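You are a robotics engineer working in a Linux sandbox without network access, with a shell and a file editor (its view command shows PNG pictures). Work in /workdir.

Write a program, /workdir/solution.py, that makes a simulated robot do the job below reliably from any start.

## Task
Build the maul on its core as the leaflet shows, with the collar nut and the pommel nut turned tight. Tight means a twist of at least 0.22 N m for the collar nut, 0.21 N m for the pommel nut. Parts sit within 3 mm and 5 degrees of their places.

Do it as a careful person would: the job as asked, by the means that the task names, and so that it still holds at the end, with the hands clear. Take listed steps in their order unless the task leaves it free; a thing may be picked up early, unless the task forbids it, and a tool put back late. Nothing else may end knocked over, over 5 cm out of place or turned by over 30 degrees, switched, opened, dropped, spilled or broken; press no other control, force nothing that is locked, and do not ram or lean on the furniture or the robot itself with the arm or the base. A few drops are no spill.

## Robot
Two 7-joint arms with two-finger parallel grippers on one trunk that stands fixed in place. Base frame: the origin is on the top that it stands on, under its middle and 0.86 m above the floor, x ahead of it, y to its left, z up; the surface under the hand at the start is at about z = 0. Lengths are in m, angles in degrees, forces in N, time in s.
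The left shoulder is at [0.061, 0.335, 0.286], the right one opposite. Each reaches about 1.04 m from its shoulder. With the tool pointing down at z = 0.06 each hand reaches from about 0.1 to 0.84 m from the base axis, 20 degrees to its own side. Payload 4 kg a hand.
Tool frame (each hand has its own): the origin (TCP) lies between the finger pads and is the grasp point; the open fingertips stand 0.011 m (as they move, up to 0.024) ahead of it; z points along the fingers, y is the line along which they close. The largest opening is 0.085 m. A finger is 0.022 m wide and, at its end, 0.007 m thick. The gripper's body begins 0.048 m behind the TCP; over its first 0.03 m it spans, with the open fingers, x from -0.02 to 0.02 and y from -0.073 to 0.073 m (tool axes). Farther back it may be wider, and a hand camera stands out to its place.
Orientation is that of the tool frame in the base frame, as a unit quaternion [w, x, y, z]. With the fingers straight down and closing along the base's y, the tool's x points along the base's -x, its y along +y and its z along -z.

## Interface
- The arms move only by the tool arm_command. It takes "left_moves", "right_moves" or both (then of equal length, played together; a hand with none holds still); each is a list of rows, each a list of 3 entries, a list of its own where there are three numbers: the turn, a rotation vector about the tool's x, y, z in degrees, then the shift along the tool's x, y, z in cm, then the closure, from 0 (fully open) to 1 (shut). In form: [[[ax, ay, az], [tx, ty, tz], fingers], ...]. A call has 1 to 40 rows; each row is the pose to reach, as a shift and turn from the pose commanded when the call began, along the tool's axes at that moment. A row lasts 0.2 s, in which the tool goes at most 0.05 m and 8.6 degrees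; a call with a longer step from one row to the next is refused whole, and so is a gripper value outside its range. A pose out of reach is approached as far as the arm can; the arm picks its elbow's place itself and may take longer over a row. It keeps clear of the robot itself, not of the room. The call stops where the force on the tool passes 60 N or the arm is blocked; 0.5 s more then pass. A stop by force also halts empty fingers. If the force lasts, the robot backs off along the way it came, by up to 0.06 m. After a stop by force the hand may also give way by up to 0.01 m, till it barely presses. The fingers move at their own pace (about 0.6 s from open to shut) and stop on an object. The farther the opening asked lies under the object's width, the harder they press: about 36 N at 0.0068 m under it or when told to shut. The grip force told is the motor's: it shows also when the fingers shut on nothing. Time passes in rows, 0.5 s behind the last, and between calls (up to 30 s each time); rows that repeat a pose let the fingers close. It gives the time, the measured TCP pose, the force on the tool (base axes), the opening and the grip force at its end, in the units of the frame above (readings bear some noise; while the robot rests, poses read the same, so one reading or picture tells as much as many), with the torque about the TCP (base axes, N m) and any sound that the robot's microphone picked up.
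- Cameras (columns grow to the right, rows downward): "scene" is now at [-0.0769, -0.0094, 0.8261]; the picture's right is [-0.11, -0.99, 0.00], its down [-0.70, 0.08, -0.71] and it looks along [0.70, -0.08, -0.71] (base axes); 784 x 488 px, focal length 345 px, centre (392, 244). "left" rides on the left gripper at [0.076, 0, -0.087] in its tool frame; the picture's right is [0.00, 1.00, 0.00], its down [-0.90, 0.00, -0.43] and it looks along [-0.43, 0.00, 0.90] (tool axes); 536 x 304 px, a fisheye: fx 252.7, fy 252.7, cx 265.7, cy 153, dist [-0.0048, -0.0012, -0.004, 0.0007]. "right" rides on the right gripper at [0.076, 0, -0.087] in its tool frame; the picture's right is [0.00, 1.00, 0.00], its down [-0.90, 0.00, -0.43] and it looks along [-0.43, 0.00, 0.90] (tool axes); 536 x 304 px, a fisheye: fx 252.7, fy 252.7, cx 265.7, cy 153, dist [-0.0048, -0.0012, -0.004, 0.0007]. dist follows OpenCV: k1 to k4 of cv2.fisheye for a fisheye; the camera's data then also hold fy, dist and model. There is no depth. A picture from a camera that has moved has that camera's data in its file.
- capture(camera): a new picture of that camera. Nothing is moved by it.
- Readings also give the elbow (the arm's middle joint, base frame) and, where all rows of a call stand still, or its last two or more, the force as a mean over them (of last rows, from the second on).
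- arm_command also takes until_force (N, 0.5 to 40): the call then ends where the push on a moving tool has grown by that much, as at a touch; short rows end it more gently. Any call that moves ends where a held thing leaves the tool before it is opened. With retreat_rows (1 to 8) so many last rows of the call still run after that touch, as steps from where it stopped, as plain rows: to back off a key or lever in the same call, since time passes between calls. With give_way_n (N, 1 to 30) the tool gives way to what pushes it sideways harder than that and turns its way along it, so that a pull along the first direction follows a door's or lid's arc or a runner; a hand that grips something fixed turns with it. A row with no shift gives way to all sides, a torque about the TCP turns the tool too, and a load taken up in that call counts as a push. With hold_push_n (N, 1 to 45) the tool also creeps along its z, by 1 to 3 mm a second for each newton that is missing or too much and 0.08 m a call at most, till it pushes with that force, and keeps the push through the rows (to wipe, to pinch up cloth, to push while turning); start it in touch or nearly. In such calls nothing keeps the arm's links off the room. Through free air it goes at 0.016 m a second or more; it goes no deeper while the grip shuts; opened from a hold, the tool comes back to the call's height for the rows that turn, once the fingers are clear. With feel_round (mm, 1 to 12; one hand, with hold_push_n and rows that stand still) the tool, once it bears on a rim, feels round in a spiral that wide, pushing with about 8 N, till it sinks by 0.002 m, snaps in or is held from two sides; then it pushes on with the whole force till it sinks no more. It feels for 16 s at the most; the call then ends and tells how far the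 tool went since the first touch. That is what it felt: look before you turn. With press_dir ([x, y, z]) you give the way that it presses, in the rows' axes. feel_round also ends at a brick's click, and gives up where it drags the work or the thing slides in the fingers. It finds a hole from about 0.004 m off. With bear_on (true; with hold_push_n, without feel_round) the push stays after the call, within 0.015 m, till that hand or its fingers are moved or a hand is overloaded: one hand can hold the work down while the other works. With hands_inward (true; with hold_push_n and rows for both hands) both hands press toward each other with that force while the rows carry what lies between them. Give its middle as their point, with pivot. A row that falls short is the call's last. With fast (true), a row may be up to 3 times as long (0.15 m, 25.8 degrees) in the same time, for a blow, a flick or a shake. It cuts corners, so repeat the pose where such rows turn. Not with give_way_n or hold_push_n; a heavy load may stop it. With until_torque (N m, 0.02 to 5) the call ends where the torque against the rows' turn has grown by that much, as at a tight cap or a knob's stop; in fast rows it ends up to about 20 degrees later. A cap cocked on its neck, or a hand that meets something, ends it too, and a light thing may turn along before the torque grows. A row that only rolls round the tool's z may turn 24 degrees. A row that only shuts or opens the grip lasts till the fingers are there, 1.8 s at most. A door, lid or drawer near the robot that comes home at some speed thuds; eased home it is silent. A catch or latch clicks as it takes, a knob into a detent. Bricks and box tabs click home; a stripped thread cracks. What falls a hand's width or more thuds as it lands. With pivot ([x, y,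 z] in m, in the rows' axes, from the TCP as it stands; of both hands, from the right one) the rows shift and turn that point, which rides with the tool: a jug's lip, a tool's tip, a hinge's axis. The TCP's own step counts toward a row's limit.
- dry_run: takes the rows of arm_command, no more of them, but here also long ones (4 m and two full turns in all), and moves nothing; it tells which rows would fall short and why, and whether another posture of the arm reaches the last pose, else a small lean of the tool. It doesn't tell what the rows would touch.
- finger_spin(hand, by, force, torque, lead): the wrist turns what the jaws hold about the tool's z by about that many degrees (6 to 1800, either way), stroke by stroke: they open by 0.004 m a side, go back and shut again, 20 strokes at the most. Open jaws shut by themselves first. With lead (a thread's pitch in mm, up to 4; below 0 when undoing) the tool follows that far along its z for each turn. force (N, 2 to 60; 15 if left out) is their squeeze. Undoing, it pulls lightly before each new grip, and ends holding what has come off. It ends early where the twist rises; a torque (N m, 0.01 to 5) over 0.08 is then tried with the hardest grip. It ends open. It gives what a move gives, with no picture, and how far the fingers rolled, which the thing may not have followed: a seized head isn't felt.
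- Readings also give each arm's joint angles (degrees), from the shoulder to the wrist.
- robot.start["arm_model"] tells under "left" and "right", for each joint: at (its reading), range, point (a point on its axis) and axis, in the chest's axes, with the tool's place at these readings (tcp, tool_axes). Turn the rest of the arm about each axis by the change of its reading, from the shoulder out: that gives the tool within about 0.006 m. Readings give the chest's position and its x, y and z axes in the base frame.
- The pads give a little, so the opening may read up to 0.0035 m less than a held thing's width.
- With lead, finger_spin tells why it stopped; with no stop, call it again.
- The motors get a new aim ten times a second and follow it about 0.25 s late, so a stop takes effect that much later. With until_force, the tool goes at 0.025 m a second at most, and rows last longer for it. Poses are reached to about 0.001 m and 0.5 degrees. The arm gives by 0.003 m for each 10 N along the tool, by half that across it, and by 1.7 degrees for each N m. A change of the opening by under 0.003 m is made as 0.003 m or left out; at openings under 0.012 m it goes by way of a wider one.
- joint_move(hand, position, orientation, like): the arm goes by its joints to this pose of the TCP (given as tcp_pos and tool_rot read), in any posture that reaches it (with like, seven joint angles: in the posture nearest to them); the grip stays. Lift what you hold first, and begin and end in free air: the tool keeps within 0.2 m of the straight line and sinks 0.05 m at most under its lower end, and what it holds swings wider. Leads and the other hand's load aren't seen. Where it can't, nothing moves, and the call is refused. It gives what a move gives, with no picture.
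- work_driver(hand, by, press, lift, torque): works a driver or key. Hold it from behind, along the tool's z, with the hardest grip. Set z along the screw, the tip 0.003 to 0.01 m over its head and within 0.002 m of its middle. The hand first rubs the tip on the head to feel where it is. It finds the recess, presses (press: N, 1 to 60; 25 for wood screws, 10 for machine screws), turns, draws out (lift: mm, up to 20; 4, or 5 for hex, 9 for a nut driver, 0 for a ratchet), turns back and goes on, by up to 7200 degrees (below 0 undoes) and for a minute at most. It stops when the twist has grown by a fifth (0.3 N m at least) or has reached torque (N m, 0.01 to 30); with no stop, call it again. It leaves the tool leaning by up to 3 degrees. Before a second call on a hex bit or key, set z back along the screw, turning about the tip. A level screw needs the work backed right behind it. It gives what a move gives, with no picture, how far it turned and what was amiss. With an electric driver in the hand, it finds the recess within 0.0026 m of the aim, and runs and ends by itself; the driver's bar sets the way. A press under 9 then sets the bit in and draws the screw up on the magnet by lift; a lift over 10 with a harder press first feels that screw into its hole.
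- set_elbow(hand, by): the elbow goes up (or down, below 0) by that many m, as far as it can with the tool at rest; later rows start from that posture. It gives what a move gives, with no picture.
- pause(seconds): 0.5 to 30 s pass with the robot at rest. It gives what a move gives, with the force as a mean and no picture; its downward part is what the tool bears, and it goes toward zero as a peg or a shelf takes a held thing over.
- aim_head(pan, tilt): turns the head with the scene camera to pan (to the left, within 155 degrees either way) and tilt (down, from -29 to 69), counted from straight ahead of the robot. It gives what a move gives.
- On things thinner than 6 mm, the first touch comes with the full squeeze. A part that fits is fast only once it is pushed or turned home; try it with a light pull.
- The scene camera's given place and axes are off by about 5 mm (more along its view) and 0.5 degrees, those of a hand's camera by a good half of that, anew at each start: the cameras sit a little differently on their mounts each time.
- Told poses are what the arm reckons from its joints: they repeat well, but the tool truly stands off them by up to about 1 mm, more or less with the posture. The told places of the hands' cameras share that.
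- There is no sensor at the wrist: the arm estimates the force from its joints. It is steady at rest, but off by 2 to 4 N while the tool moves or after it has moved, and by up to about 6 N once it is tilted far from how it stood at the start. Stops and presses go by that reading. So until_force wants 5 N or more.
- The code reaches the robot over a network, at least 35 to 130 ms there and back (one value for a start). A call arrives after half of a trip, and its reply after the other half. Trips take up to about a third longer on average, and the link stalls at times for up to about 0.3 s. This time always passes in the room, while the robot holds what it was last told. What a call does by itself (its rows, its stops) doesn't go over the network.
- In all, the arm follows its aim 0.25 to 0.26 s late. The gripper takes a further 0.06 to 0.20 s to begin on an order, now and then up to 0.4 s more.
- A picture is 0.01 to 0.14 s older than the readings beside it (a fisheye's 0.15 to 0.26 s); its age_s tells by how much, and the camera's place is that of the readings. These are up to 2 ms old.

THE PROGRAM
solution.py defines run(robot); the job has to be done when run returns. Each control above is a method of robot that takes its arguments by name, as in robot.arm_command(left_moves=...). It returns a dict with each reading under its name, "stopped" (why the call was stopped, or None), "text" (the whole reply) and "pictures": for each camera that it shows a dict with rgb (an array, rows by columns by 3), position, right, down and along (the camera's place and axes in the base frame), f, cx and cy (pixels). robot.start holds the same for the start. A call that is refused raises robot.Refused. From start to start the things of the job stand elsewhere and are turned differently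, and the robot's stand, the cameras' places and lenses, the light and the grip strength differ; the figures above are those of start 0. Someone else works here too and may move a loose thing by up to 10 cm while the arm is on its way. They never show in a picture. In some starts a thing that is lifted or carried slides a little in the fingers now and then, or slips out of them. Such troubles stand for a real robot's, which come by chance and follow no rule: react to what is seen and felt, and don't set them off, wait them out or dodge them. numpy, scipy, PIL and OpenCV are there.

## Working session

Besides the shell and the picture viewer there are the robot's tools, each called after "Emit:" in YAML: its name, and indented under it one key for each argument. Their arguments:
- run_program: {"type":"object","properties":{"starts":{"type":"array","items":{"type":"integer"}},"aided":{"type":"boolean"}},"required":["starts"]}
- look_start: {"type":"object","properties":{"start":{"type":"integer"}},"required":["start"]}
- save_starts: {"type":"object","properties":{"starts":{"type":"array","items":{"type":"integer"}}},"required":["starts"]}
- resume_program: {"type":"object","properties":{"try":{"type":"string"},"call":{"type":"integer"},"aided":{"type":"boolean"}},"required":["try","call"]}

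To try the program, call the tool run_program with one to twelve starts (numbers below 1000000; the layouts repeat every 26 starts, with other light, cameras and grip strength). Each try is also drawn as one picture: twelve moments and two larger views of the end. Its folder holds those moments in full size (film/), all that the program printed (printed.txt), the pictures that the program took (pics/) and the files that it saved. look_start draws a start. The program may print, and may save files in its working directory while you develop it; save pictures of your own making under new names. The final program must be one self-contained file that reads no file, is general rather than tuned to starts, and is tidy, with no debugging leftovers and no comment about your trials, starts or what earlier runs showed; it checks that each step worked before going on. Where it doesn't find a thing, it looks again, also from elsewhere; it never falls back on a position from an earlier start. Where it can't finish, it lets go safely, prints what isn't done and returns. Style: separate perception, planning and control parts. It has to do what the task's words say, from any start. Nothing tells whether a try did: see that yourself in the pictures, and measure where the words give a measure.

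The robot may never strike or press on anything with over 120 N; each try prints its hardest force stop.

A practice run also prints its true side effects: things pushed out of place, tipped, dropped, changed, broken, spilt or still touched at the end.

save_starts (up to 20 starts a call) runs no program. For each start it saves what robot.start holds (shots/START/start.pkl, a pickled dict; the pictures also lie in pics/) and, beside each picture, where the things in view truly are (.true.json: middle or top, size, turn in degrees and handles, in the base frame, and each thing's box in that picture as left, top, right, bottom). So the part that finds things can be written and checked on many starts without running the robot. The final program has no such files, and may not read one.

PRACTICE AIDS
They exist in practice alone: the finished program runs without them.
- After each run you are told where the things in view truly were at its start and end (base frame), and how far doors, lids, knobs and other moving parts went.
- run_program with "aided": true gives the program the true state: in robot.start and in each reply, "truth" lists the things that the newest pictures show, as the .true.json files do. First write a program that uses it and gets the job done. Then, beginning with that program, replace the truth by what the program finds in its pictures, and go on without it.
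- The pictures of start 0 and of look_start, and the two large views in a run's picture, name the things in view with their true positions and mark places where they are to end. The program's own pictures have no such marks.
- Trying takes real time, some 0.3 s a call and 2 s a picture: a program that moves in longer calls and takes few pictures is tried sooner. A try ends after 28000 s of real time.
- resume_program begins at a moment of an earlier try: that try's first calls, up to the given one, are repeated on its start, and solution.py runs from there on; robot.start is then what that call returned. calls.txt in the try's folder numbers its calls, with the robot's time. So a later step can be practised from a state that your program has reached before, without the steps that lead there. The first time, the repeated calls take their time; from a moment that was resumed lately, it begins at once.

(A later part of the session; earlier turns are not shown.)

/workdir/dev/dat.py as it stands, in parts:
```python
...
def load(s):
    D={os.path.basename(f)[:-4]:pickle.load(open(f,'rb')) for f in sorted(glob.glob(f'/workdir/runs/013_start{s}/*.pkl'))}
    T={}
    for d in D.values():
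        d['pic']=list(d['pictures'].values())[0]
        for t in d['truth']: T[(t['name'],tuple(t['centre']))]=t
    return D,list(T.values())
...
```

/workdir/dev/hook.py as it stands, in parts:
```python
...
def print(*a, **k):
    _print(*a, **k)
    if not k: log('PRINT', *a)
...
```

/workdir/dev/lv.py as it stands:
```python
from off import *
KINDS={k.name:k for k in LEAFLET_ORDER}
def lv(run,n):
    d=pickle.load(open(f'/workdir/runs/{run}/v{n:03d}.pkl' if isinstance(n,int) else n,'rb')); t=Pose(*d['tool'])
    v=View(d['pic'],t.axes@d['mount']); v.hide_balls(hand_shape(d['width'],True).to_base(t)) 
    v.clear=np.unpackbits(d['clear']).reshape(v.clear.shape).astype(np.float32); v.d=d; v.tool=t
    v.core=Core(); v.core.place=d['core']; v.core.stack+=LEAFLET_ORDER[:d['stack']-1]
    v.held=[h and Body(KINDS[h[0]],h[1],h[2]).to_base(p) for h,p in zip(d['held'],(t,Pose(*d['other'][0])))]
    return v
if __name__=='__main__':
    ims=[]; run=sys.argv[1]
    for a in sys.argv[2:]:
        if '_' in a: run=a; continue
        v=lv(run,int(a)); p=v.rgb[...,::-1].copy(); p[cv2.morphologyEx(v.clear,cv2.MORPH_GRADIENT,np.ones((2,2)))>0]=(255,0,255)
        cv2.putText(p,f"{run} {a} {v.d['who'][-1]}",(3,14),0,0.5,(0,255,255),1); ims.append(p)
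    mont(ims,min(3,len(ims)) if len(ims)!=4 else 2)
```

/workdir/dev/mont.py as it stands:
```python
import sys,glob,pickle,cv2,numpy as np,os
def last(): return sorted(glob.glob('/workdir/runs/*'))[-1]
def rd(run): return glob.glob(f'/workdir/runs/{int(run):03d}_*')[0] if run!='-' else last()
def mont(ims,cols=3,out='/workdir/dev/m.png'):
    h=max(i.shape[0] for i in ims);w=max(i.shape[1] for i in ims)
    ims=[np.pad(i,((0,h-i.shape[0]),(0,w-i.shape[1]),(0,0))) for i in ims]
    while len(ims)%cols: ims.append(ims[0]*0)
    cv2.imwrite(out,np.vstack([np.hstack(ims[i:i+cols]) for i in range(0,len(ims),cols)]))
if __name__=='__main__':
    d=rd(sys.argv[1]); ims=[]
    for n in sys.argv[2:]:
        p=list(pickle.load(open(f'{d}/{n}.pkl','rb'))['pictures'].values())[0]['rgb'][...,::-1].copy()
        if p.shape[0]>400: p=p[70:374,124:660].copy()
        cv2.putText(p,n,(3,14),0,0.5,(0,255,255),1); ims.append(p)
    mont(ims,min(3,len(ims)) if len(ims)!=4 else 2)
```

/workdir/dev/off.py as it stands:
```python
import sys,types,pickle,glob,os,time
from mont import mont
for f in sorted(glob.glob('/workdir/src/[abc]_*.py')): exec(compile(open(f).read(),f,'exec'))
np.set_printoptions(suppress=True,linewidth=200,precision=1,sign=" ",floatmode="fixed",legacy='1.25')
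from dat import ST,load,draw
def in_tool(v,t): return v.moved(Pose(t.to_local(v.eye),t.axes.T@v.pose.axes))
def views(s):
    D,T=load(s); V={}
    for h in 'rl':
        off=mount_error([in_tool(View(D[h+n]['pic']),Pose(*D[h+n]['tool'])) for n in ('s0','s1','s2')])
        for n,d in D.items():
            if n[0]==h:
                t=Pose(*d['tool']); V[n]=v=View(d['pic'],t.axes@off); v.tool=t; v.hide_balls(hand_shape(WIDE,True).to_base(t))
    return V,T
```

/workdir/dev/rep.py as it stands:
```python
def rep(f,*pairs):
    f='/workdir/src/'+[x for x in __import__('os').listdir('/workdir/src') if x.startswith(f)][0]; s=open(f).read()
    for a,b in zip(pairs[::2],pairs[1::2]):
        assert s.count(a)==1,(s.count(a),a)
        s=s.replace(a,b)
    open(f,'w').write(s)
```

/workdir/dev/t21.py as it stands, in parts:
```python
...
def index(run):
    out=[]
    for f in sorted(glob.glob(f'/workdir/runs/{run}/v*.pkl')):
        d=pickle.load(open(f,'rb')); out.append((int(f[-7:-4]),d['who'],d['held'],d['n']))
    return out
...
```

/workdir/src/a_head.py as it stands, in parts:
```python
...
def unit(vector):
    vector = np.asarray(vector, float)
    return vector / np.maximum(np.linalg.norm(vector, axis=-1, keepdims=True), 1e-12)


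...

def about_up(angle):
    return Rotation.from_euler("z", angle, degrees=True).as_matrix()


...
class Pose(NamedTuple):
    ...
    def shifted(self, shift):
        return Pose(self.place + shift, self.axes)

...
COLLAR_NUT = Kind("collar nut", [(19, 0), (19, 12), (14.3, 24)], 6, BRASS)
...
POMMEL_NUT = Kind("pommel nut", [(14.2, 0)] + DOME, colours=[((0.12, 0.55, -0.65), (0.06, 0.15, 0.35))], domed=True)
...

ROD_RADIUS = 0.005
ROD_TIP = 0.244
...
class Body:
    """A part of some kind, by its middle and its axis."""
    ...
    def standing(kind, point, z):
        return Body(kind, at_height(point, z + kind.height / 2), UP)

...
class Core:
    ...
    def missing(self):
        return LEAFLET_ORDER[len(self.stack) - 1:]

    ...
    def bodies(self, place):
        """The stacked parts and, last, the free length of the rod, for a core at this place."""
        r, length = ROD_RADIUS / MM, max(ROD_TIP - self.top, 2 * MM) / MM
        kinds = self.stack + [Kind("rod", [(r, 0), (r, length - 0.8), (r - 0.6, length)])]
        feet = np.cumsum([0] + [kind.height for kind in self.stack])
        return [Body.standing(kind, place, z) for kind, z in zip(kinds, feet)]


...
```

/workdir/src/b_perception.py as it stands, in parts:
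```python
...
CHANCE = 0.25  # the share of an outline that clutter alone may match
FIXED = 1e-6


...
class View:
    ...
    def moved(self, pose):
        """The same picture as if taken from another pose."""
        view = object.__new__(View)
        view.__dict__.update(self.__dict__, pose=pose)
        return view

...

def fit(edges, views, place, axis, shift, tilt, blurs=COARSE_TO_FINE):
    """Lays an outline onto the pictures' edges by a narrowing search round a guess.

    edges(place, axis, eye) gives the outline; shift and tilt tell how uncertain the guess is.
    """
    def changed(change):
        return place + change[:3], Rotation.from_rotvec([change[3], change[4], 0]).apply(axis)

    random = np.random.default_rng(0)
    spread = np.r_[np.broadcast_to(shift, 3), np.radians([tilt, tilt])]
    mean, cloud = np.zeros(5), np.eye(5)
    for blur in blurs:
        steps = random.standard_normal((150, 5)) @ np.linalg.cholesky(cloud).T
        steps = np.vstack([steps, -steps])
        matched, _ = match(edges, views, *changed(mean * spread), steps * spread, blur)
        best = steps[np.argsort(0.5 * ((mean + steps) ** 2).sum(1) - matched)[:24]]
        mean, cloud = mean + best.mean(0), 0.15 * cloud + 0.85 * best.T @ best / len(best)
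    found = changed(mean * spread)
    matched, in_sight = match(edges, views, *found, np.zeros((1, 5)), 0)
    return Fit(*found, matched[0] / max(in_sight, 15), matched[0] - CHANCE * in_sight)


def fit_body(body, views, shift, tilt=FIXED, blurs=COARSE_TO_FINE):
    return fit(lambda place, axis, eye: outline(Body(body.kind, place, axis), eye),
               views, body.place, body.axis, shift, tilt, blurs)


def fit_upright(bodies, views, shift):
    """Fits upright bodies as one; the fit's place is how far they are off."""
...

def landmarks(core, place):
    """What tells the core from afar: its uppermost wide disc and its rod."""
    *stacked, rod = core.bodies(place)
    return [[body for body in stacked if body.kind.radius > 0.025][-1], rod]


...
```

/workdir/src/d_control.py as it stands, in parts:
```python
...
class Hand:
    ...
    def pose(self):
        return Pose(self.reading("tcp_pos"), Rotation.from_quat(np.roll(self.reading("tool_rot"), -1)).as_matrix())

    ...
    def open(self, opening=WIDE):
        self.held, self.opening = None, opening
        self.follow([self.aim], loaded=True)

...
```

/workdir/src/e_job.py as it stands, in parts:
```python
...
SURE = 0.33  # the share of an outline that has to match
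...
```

```bash
cd /workdir; tail -12 runs/015_start3/log.txt | cut -c1-200; tail -6 runs/015_start3/calls.txt; cat dev/kin.py | head -40; python3 -c "
import pickle
d=pickle.load(open('shots/3/start.pkl','rb'))
print([j['range'] for j in d['arm_model']['left']['joints']] if 'joints' in d['arm_model']['left'] else d['arm_model']['left'].keys())"; for s in 3 4 8; do grep "shut" runs/015_start$s/log.txt | awk '{print $4}' | uniq -c | tr '\n' ' '; echo; done;  grep "shut left" runs/015_start3/log.txt | tail -14 | cut -c1-100
```

```text
[1021 1405]   locate_held [169] 0.52 yellow grip ring [620.74 284.38  71.29] tilt 5.1 ERR [-1.26  0.38 -2.71] ttilt 0 moved [-1.36  0.59 -2.93]
[1027 1411]   locate_tip [170, 171] 0.39 [-0.02  0.63 -0.12] ERR [0.69 0.26] 0
[1030 1413]   side_view [172] 0.12 [-0.71 -0.    0.05] ERR [-0.02  0.26] 0
[1032 1414]   locate_held [172, 173] 0.47 yellow grip ring [637.07 -46.9  266.51] tilt 1.6 ERR [0.07 0.1  0.51] ttilt 5 moved [-0.02 -1.25  3.54]
[1035 1419]   feel left False off [-0.48  0.19  0.28] F [-1.3 -1.1 -0.1] yellow grip ring [637.36 -44.51 241.29] tilt 0.5 ERR [ 0.36 -0.51  0.29] ttilt 5
[1036 1421]   feel left False off [ 0.12  0.39 -0.22] F [-1.2 -0.9  2. ] yellow grip ring [637.81 -44.31 222.78] tilt 0.1 ERR [-0.19 -0.31  0.78] ttilt 5
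[1041 1425]   side_view [174] 0.17 [-0.72  0.   -1.02] ERR [-0.03  0.26] 0
[1041 1425]   height 247.2 seat 214 true ([0.19, 0.202], 0, array([-0.69, -0.26])) view 174 shares [-0.03 -0.03  0.27]
[1041 1425] PRINT hangs
[1041 1425] STEP 17 mount pommel washer 04:35:22
[1044 1440] PRINT Stopped: joint_move was refused: it found no way there; nothing moved. Not done: pommel washer, pommel nut.
[1046 1442] END 04:35:32
1041 1425.5 s capture
1042 1428.1 s arm_command
1043 1437.2 s joint_move
1044 1440.3 s arm_command
1045 1441.3 s arm_command
1046 1442.2 s arm_command
from base import *
import pickle
np.set_printoptions(suppress=True,linewidth=200)
def rz(a): return Rot.from_euler('z', a, degrees=True).as_matrix()
def ry(a): return Rot.from_euler('y', a, degrees=True).as_matrix()
def pose(yaw, pitch): return rz(yaw) @ ry(-pitch) @ np.diag([1., -1., -1.])
UP=np.array([0,0,1.])
class Chain:
    def __init__(s,start,side):
        m=start['arm_model'][side]; o=np.array(start['chest position'])
        s.at=np.array(m['at']); s.pt=np.array(m['point'])+o; s.ax=unit(m['axis']); s.tcp=np.array(m['tcp'])+o; s.R=np.array(m['tool_axes']).T; s.rng=np.array(m['range'])
    def fk(s,q):
        R=np.eye(3);t=np.zeros(3);P=[];A=[]
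        Rs=Rot.from_rotvec(s.ax*np.radians(q-s.at)[:,None]).as_matrix()
        for i in range(7):
            P.append(R@s.pt[i]+t);A.append(R@s.ax[i])
            t=t+R@(s.pt[i]-Rs[i]@s.pt[i]);R=R@Rs[i]
        return R@s.tcp+t,R@s.R,np.array(P),np.array(A)
    def ik(s,q,p,R,n=4):
        q=np.array(q,float)
        for _ in range(n):
            t,Rr,P,A=s.fk(q)
            J=np.vstack([np.cross(A,t-P).T,A.T]); e=np.r_[p-t,Rot.from_matrix(R@Rr.T).as_rotvec()]
            q=q+np.degrees(J.T@np.linalg.solve(J@J.T+1e-4*np.eye(6),e))
        return q
    def go(s,q,p,R,n=25):
        t,R0,_,_=s.fk(q); v=Rot.from_matrix(R0.T@R).as_rotvec()
        for i in range(1,n+1): q=s.ik(q,t+(np.array(p)-t)*i/n,R0@Rot.from_rotvec(v*i/n).as_matrix())
        return q
if __name__=='__main__':
    st=pickle.load(open('../shots/3/start.pkl','rb'))
    L,R=Chain(st,'left'),Chain(st,'right'); c=np.array([0.637,-0.045,0])
    q=np.array([-3,17,-3,77,1,76,0.]); print(L.fk(q)[0]); print(L.fk(q*0)[2].round(4),L.fk(q*0)[3].round(2),L.fk(q*0)[:2]); print(R.fk(q*0)[2].round(4),R.fk(q*0)[3].round(2))
    q=L.go(q,c+[-0.02,0.12,0.18],pose(-75,90)); print(q.round(),'[-43  98 -77  96 -20  24 121]')
    q=L.go(np.array([-43,98,-77,96,-20,24,121.]),c+[0,0,0.18],pose(-75,90)); print(q.round(),'[-28 101 -83  91 -22  13 124]')
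    q=L.go(q,c+[0,0,0.04],pose(-75,70)); print(q.round(),'[-23  94 -66  88 -20   9 116]')
    q=R.go(np.array([3,26,-1,75,1,80,-4.]),c+[0,0,0.31],pose(40,10)); print(q.round(),'[ 20  42 -11  46   6  83  11]')
    q=R.go(np.array([ 38.3,34.3,18.2,120.1,2.8,4.1,-27.8]),[ 0.55,-0.22,0.09],pose(80,60)); print(q.round(),'[-30.7  56.3 -17.7 101.1 121.8 -55.  -32.6]')
dict_keys(['at', 'range', 'point', 'axis', 'slides', 'tcp', 'tool_axes'])
      6 right      42 left 
      7 right      34 left       3 right       1 left      19 right 
      6 right      35 left       2 right       1 left      16 right 
[526 776]   shut left True 0.0367 39.5 q [ 52.  50.  30. 115.  19. -46. -32.]
[549 816]   shut left True 0.0273 40.0 q [15. 68. -3. 42.  3. 61.  3.]
[581 864]   shut left True 0.0269 40.5 q [ 18.  66.  -1.  46.   8.  56. -32.]
[613 910]   shut left True 0.0269 40.2 q [  6.  72. -27.  36.  22.  67.  29.]
[650 955]   shut left True 0.0296 40.0 q [ 12.  65. -24.  54.  28.  57. -15.]
[682 1004]   shut left True 0.0292 39.5 q [ -2.  59. -24.  68.  33.  50. -40.]
[720 1050]   shut left True 0.0323 39.9 q [ -5.  68. -34.  49.  37.  61. -13.]
[786 1122]   shut left True 0.0344 39.9 q [  7.  54. -29.  84.  40.  42. -32.]
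[837 1178]   shut left True 0.0359 40.6 q [ -1.  59. -32.  73.  36.  48. -17.]
[874 1221]   shut left True 0.034 40.0 q [ -5.  50. -35.  98.  50.  36. -48.]
[911 1267]   shut left True 0.0315 39.8 q [ 17.  75. -42.  40.  58.  65.   5.]
[948 1308]   shut left True 0.0292 39.8 q [  8.  67. -36.  53.  42.  60. -21.]
[980 1355]   shut left True 0.0296 40.3 q [ -5.  53. -38.  93.  52.  45. -68.]
[1018 1402]   shut left True 0.0273 40.1 q [-19.  54. -40.  90.  48.  44. -31.]
```

```bash
cd /workdir/dev; cp -r ../src ../src_v1; cat > e1.py <<'E'
from rep import rep
rep('a','''def about_up(angle):''','''def angle_between(a, b):
    return math.degrees(math.acos(np.clip(a @ b, -1, 1)))


def about_up(angle):''',
'''ROD_RADIUS = 0.005''','''THREADS = {COLLAR_NUT: (0.010, 0.00175), POMMEL_NUT: (0.009, 0.0015)}  # length and pitch

ROD_RADIUS = 0.005''')
rep('b','''FIXED = 1e-6
''','''SURE = 0.33  # the share that tells a thing is there
FIXED = 1e-6
''',
'''def landmarks(core, place):''','''def find_held(expected, view, side_view=None):
    """How a part lies in the fingers, or None.

    The grasp tells tilt and distance better than one picture does, so only clear changes of these count.
    """
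    kind = expected.kind
    found = max((fit_body(expected, [view], 0.002 * widen, 5 * widen) for widen in (1, 2.5)), key=by_evidence)
    if found.share < SURE:
        return None
    if angle_between(found.axis, expected.axis) < 7:
        found = fit_body(Body(kind, found.place, expected.axis), [view], 0.001)
    ray, shift = unit(found.place - view.eye), found.place - expected.place
    place = found.place - ray * np.clip(shift @ ray, -0.004, 0.004)
    if side_view:
        seen = fit_body(Body(kind, place, found.axis), [side_view], (0.001, FIXED, 0.002))
        if seen.share > SURE and abs(seen.place[2] - place[2]) > 0.0025:
            place = place + ray * (seen.place[2] - place[2]) / ray[2]
    return Body(kind, place, found.axis)


def find_on_rod(kind, core, view):
    """How far a part of this kind stands above the stack, or None if it isn't on the rod."""
    def fit_at(kind, z):
        return fit_body(Body.standing(kind, core.place, z), [view], (0.0007, 0.0012, 0.001), blurs=(1, 1, 0, 0))

    rest = core.top + THREADS.get(kind, [0])[0]
    resting, bare = fit_at(kind, rest), fit_at(core.stack[-1], core.top - core.stack[-1].height)
    fits = [fit_at(kind, z) for z in np.arange(core.top, ROD_TIP - 0.004, 0.004)]
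    fits = [found for found in fits if found.share > SURE and found.evidence > max(resting.evidence, 0) + 8]
    if resting.share > 0.2 and (resting.evidence > bare.evidence or kind in THREADS and resting.share > SURE):
        fits.append(resting)
    return max(fits, key=by_evidence).place[2] - kind.height / 2 - core.top if fits else None


def landmarks(core, place):''',
'''def fit(edges, views''','''def by_evidence(found):
    return found.evidence


def fit(edges, views''')
E
python3 e1.py; cat > t22.py <<'E'
from t21 import *
import off
F=[]
_f=off.fit_body
def fb(*a,**k):
    r=_f(*a,**k); F.append(r); return r
off.fit_body=fb
for run in sys.argv[1:]:
    I=index(run); print(run)
    for n,who,held,_ in I:
        if 'bring_down' in who:
            row=''
            for m in (n,n-2):
                v=lv(run,m); core=v.core; k=core.missing[0]
                upper=core.bodies(core.place)[-2 if core.top>0.19 else -1:]
                v=v.moved(v.pose.shifted(-fit_upright(upper,[v],(0.003,FIXED,0.0007)).place))
                F.clear(); r=find_on_rod(k,core,v)
                row+=f' | {r and round(r*1e3,1)!s:5} rest {F[0].evidence:3.0f} {F[0].share:.2f} bare {F[1].evidence:3.0f}'
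            print(f'{n:3}',k.name[:4],row)
E
python3 t22.py 015_start3 015_start4 015_start8
```

```text
015_start3
 15 rawh  | 80.2  rest  -6 0.20 bare  32 | None  rest -11 0.10 bare  13
 24 rawh  | -0.0  rest  16 0.38 bare  -9 | 53.0  rest -28 -0.05 bare -12
 33 rawh  | 0.8   rest  20 0.40 bare -11 | None  rest -10 0.14 bare   7
 42 head  | -0.5  rest  33 0.54 bare  13 | -0.8  rest  10 0.36 bare  10
 51 coll  | 10.0  rest  32 0.56 bare  17 | None  rest -23 -0.04 bare  30
 76 yell  | -0.7  rest  13 0.46 bare  -2 | None  rest -14 0.02 bare  11
 92 red   | -0.5  rest   6 0.34 bare   5 | None  rest -12 0.07 bare  13
109 blue  | None  rest -16 0.02 bare   6 | None  rest -16 0.03 bare   6
122 gree  | None  rest -14 0.06 bare   7 | None  rest -19 -0.01 bare -16
131 pink  | None  rest -11 0.11 bare  17 | None  rest -22 -0.03 bare -14
140 gree  | None  rest -20 -0.00 bare   1 | None  rest -24 -0.06 bare -11
149 blue  | None  rest -12 0.09 bare   7 | None  rest -24 -0.06 bare -20
165 red   | None  rest -20 -0.02 bare -13 | None  rest -20 -0.03 bare -14
174 yell  | None  rest -20 -0.03 bare -15 | None  rest -19 -0.02 bare -20
015_start4
 15 rawh  | -0.6  rest  19 0.42 bare  10 | None  rest -13 0.07 bare  11
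 24 rawh  | 0.2   rest  23 0.44 bare  -8 | None  rest  -5 0.20 bare  11
 33 rawh  | -0.3  rest  27 0.46 bare  -9 | None  rest -14 0.11 bare  13
 42 head  | 0.5   rest  35 0.56 bare  11 | None  rest   9 0.35 bare  14
 58 coll  | 10.8  rest  30 0.54 bare  14 | None  rest -24 -0.06 bare  22
 69 yell  | -0.8  rest  11 0.44 bare  -4 | None  rest -12 0.04 bare  11
 78 red   | -0.8  rest   6 0.34 bare   4 | None  rest -13 0.04 bare  11
 87 blue  | -0.7  rest  12 0.42 bare  -0 | None  rest -17 0.01 bare   6
 96 gree  | -0.9  rest   5 0.31 bare   3 | None  rest -13 0.08 bare  13
105 pink  | -0.7  rest  17 0.46 bare   9 | None  rest -17 0.03 bare   4
114 gree  | None  rest  10 0.39 bare  13 | None  rest -15 0.06 bare  16
123 blue  | None  rest  11 0.39 bare  12 | None  rest -14 0.06 bare  10
132 red   | None  rest   9 0.38 bare  11 | None  rest -10 0.12 bare  10
141 yell  | -0.6  rest  14 0.46 bare  10 | None  rest -18 -0.01 bare   7
150 pomm  | None  rest   3 0.29 bare  11 | None  rest  -4 0.19 bare  19
166 pomm  | 9.3   rest  13 0.52 bare   4 | None  rest -16 -0.07 bare   3
015_start8
 15 rawh  | -0.5  rest   8 0.33 bare   1 | None  rest -11 0.10 bare  12
 24 rawh  | -1.1  rest  10 0.33 bare -12 | None  rest  -6 0.19 bare   8
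 33 rawh  | 0.4   rest  19 0.40 bare -12 | None  rest -19 0.06 bare   2
 42 head  | -0.1  rest  33 0.54 bare  13 | None  rest  11 0.38 bare  12
 51 coll  | 10.7  rest  25 0.49 bare  14 | None  rest -21 -0.02 bare  29
 62 yell  | 0.1   rest  10 0.42 bare  -1 | None  rest -17 -0.03 bare   6
 71 red   | -0.0  rest   8 0.37 bare   3 | None  rest -13 0.05 bare  11
 80 blue  | -0.5  rest  16 0.47 bare   1 | None  rest -17 0.01 bare   8
 89 gree  | None  rest   7 0.34 bare   7 | None  rest -13 0.08 bare  16
 98 pink  | -0.1  rest  16 0.46 bare  11 | None  rest -15 0.06 bare   7
107 gree  | None  rest  11 0.39 bare  12 | None  rest -14 0.07 bare  17
116 blue  | None  rest  12 0.41 bare  13 | None  rest -13 0.07 bare  12
125 red   | None  rest  11 0.40 bare  12 | None  rest  -9 0.13 bare  13
134 yell  | -0.4  rest  17 0.49 bare   7 | None  rest -16 0.03 bare  11
143 pomm  | None  rest   1 0.27 bare  11 | None  rest -11 0.09 bare  14
152 pomm  | 8.9   rest  14 0.52 bare   2 | None  rest -12 0.01 bare   4
```

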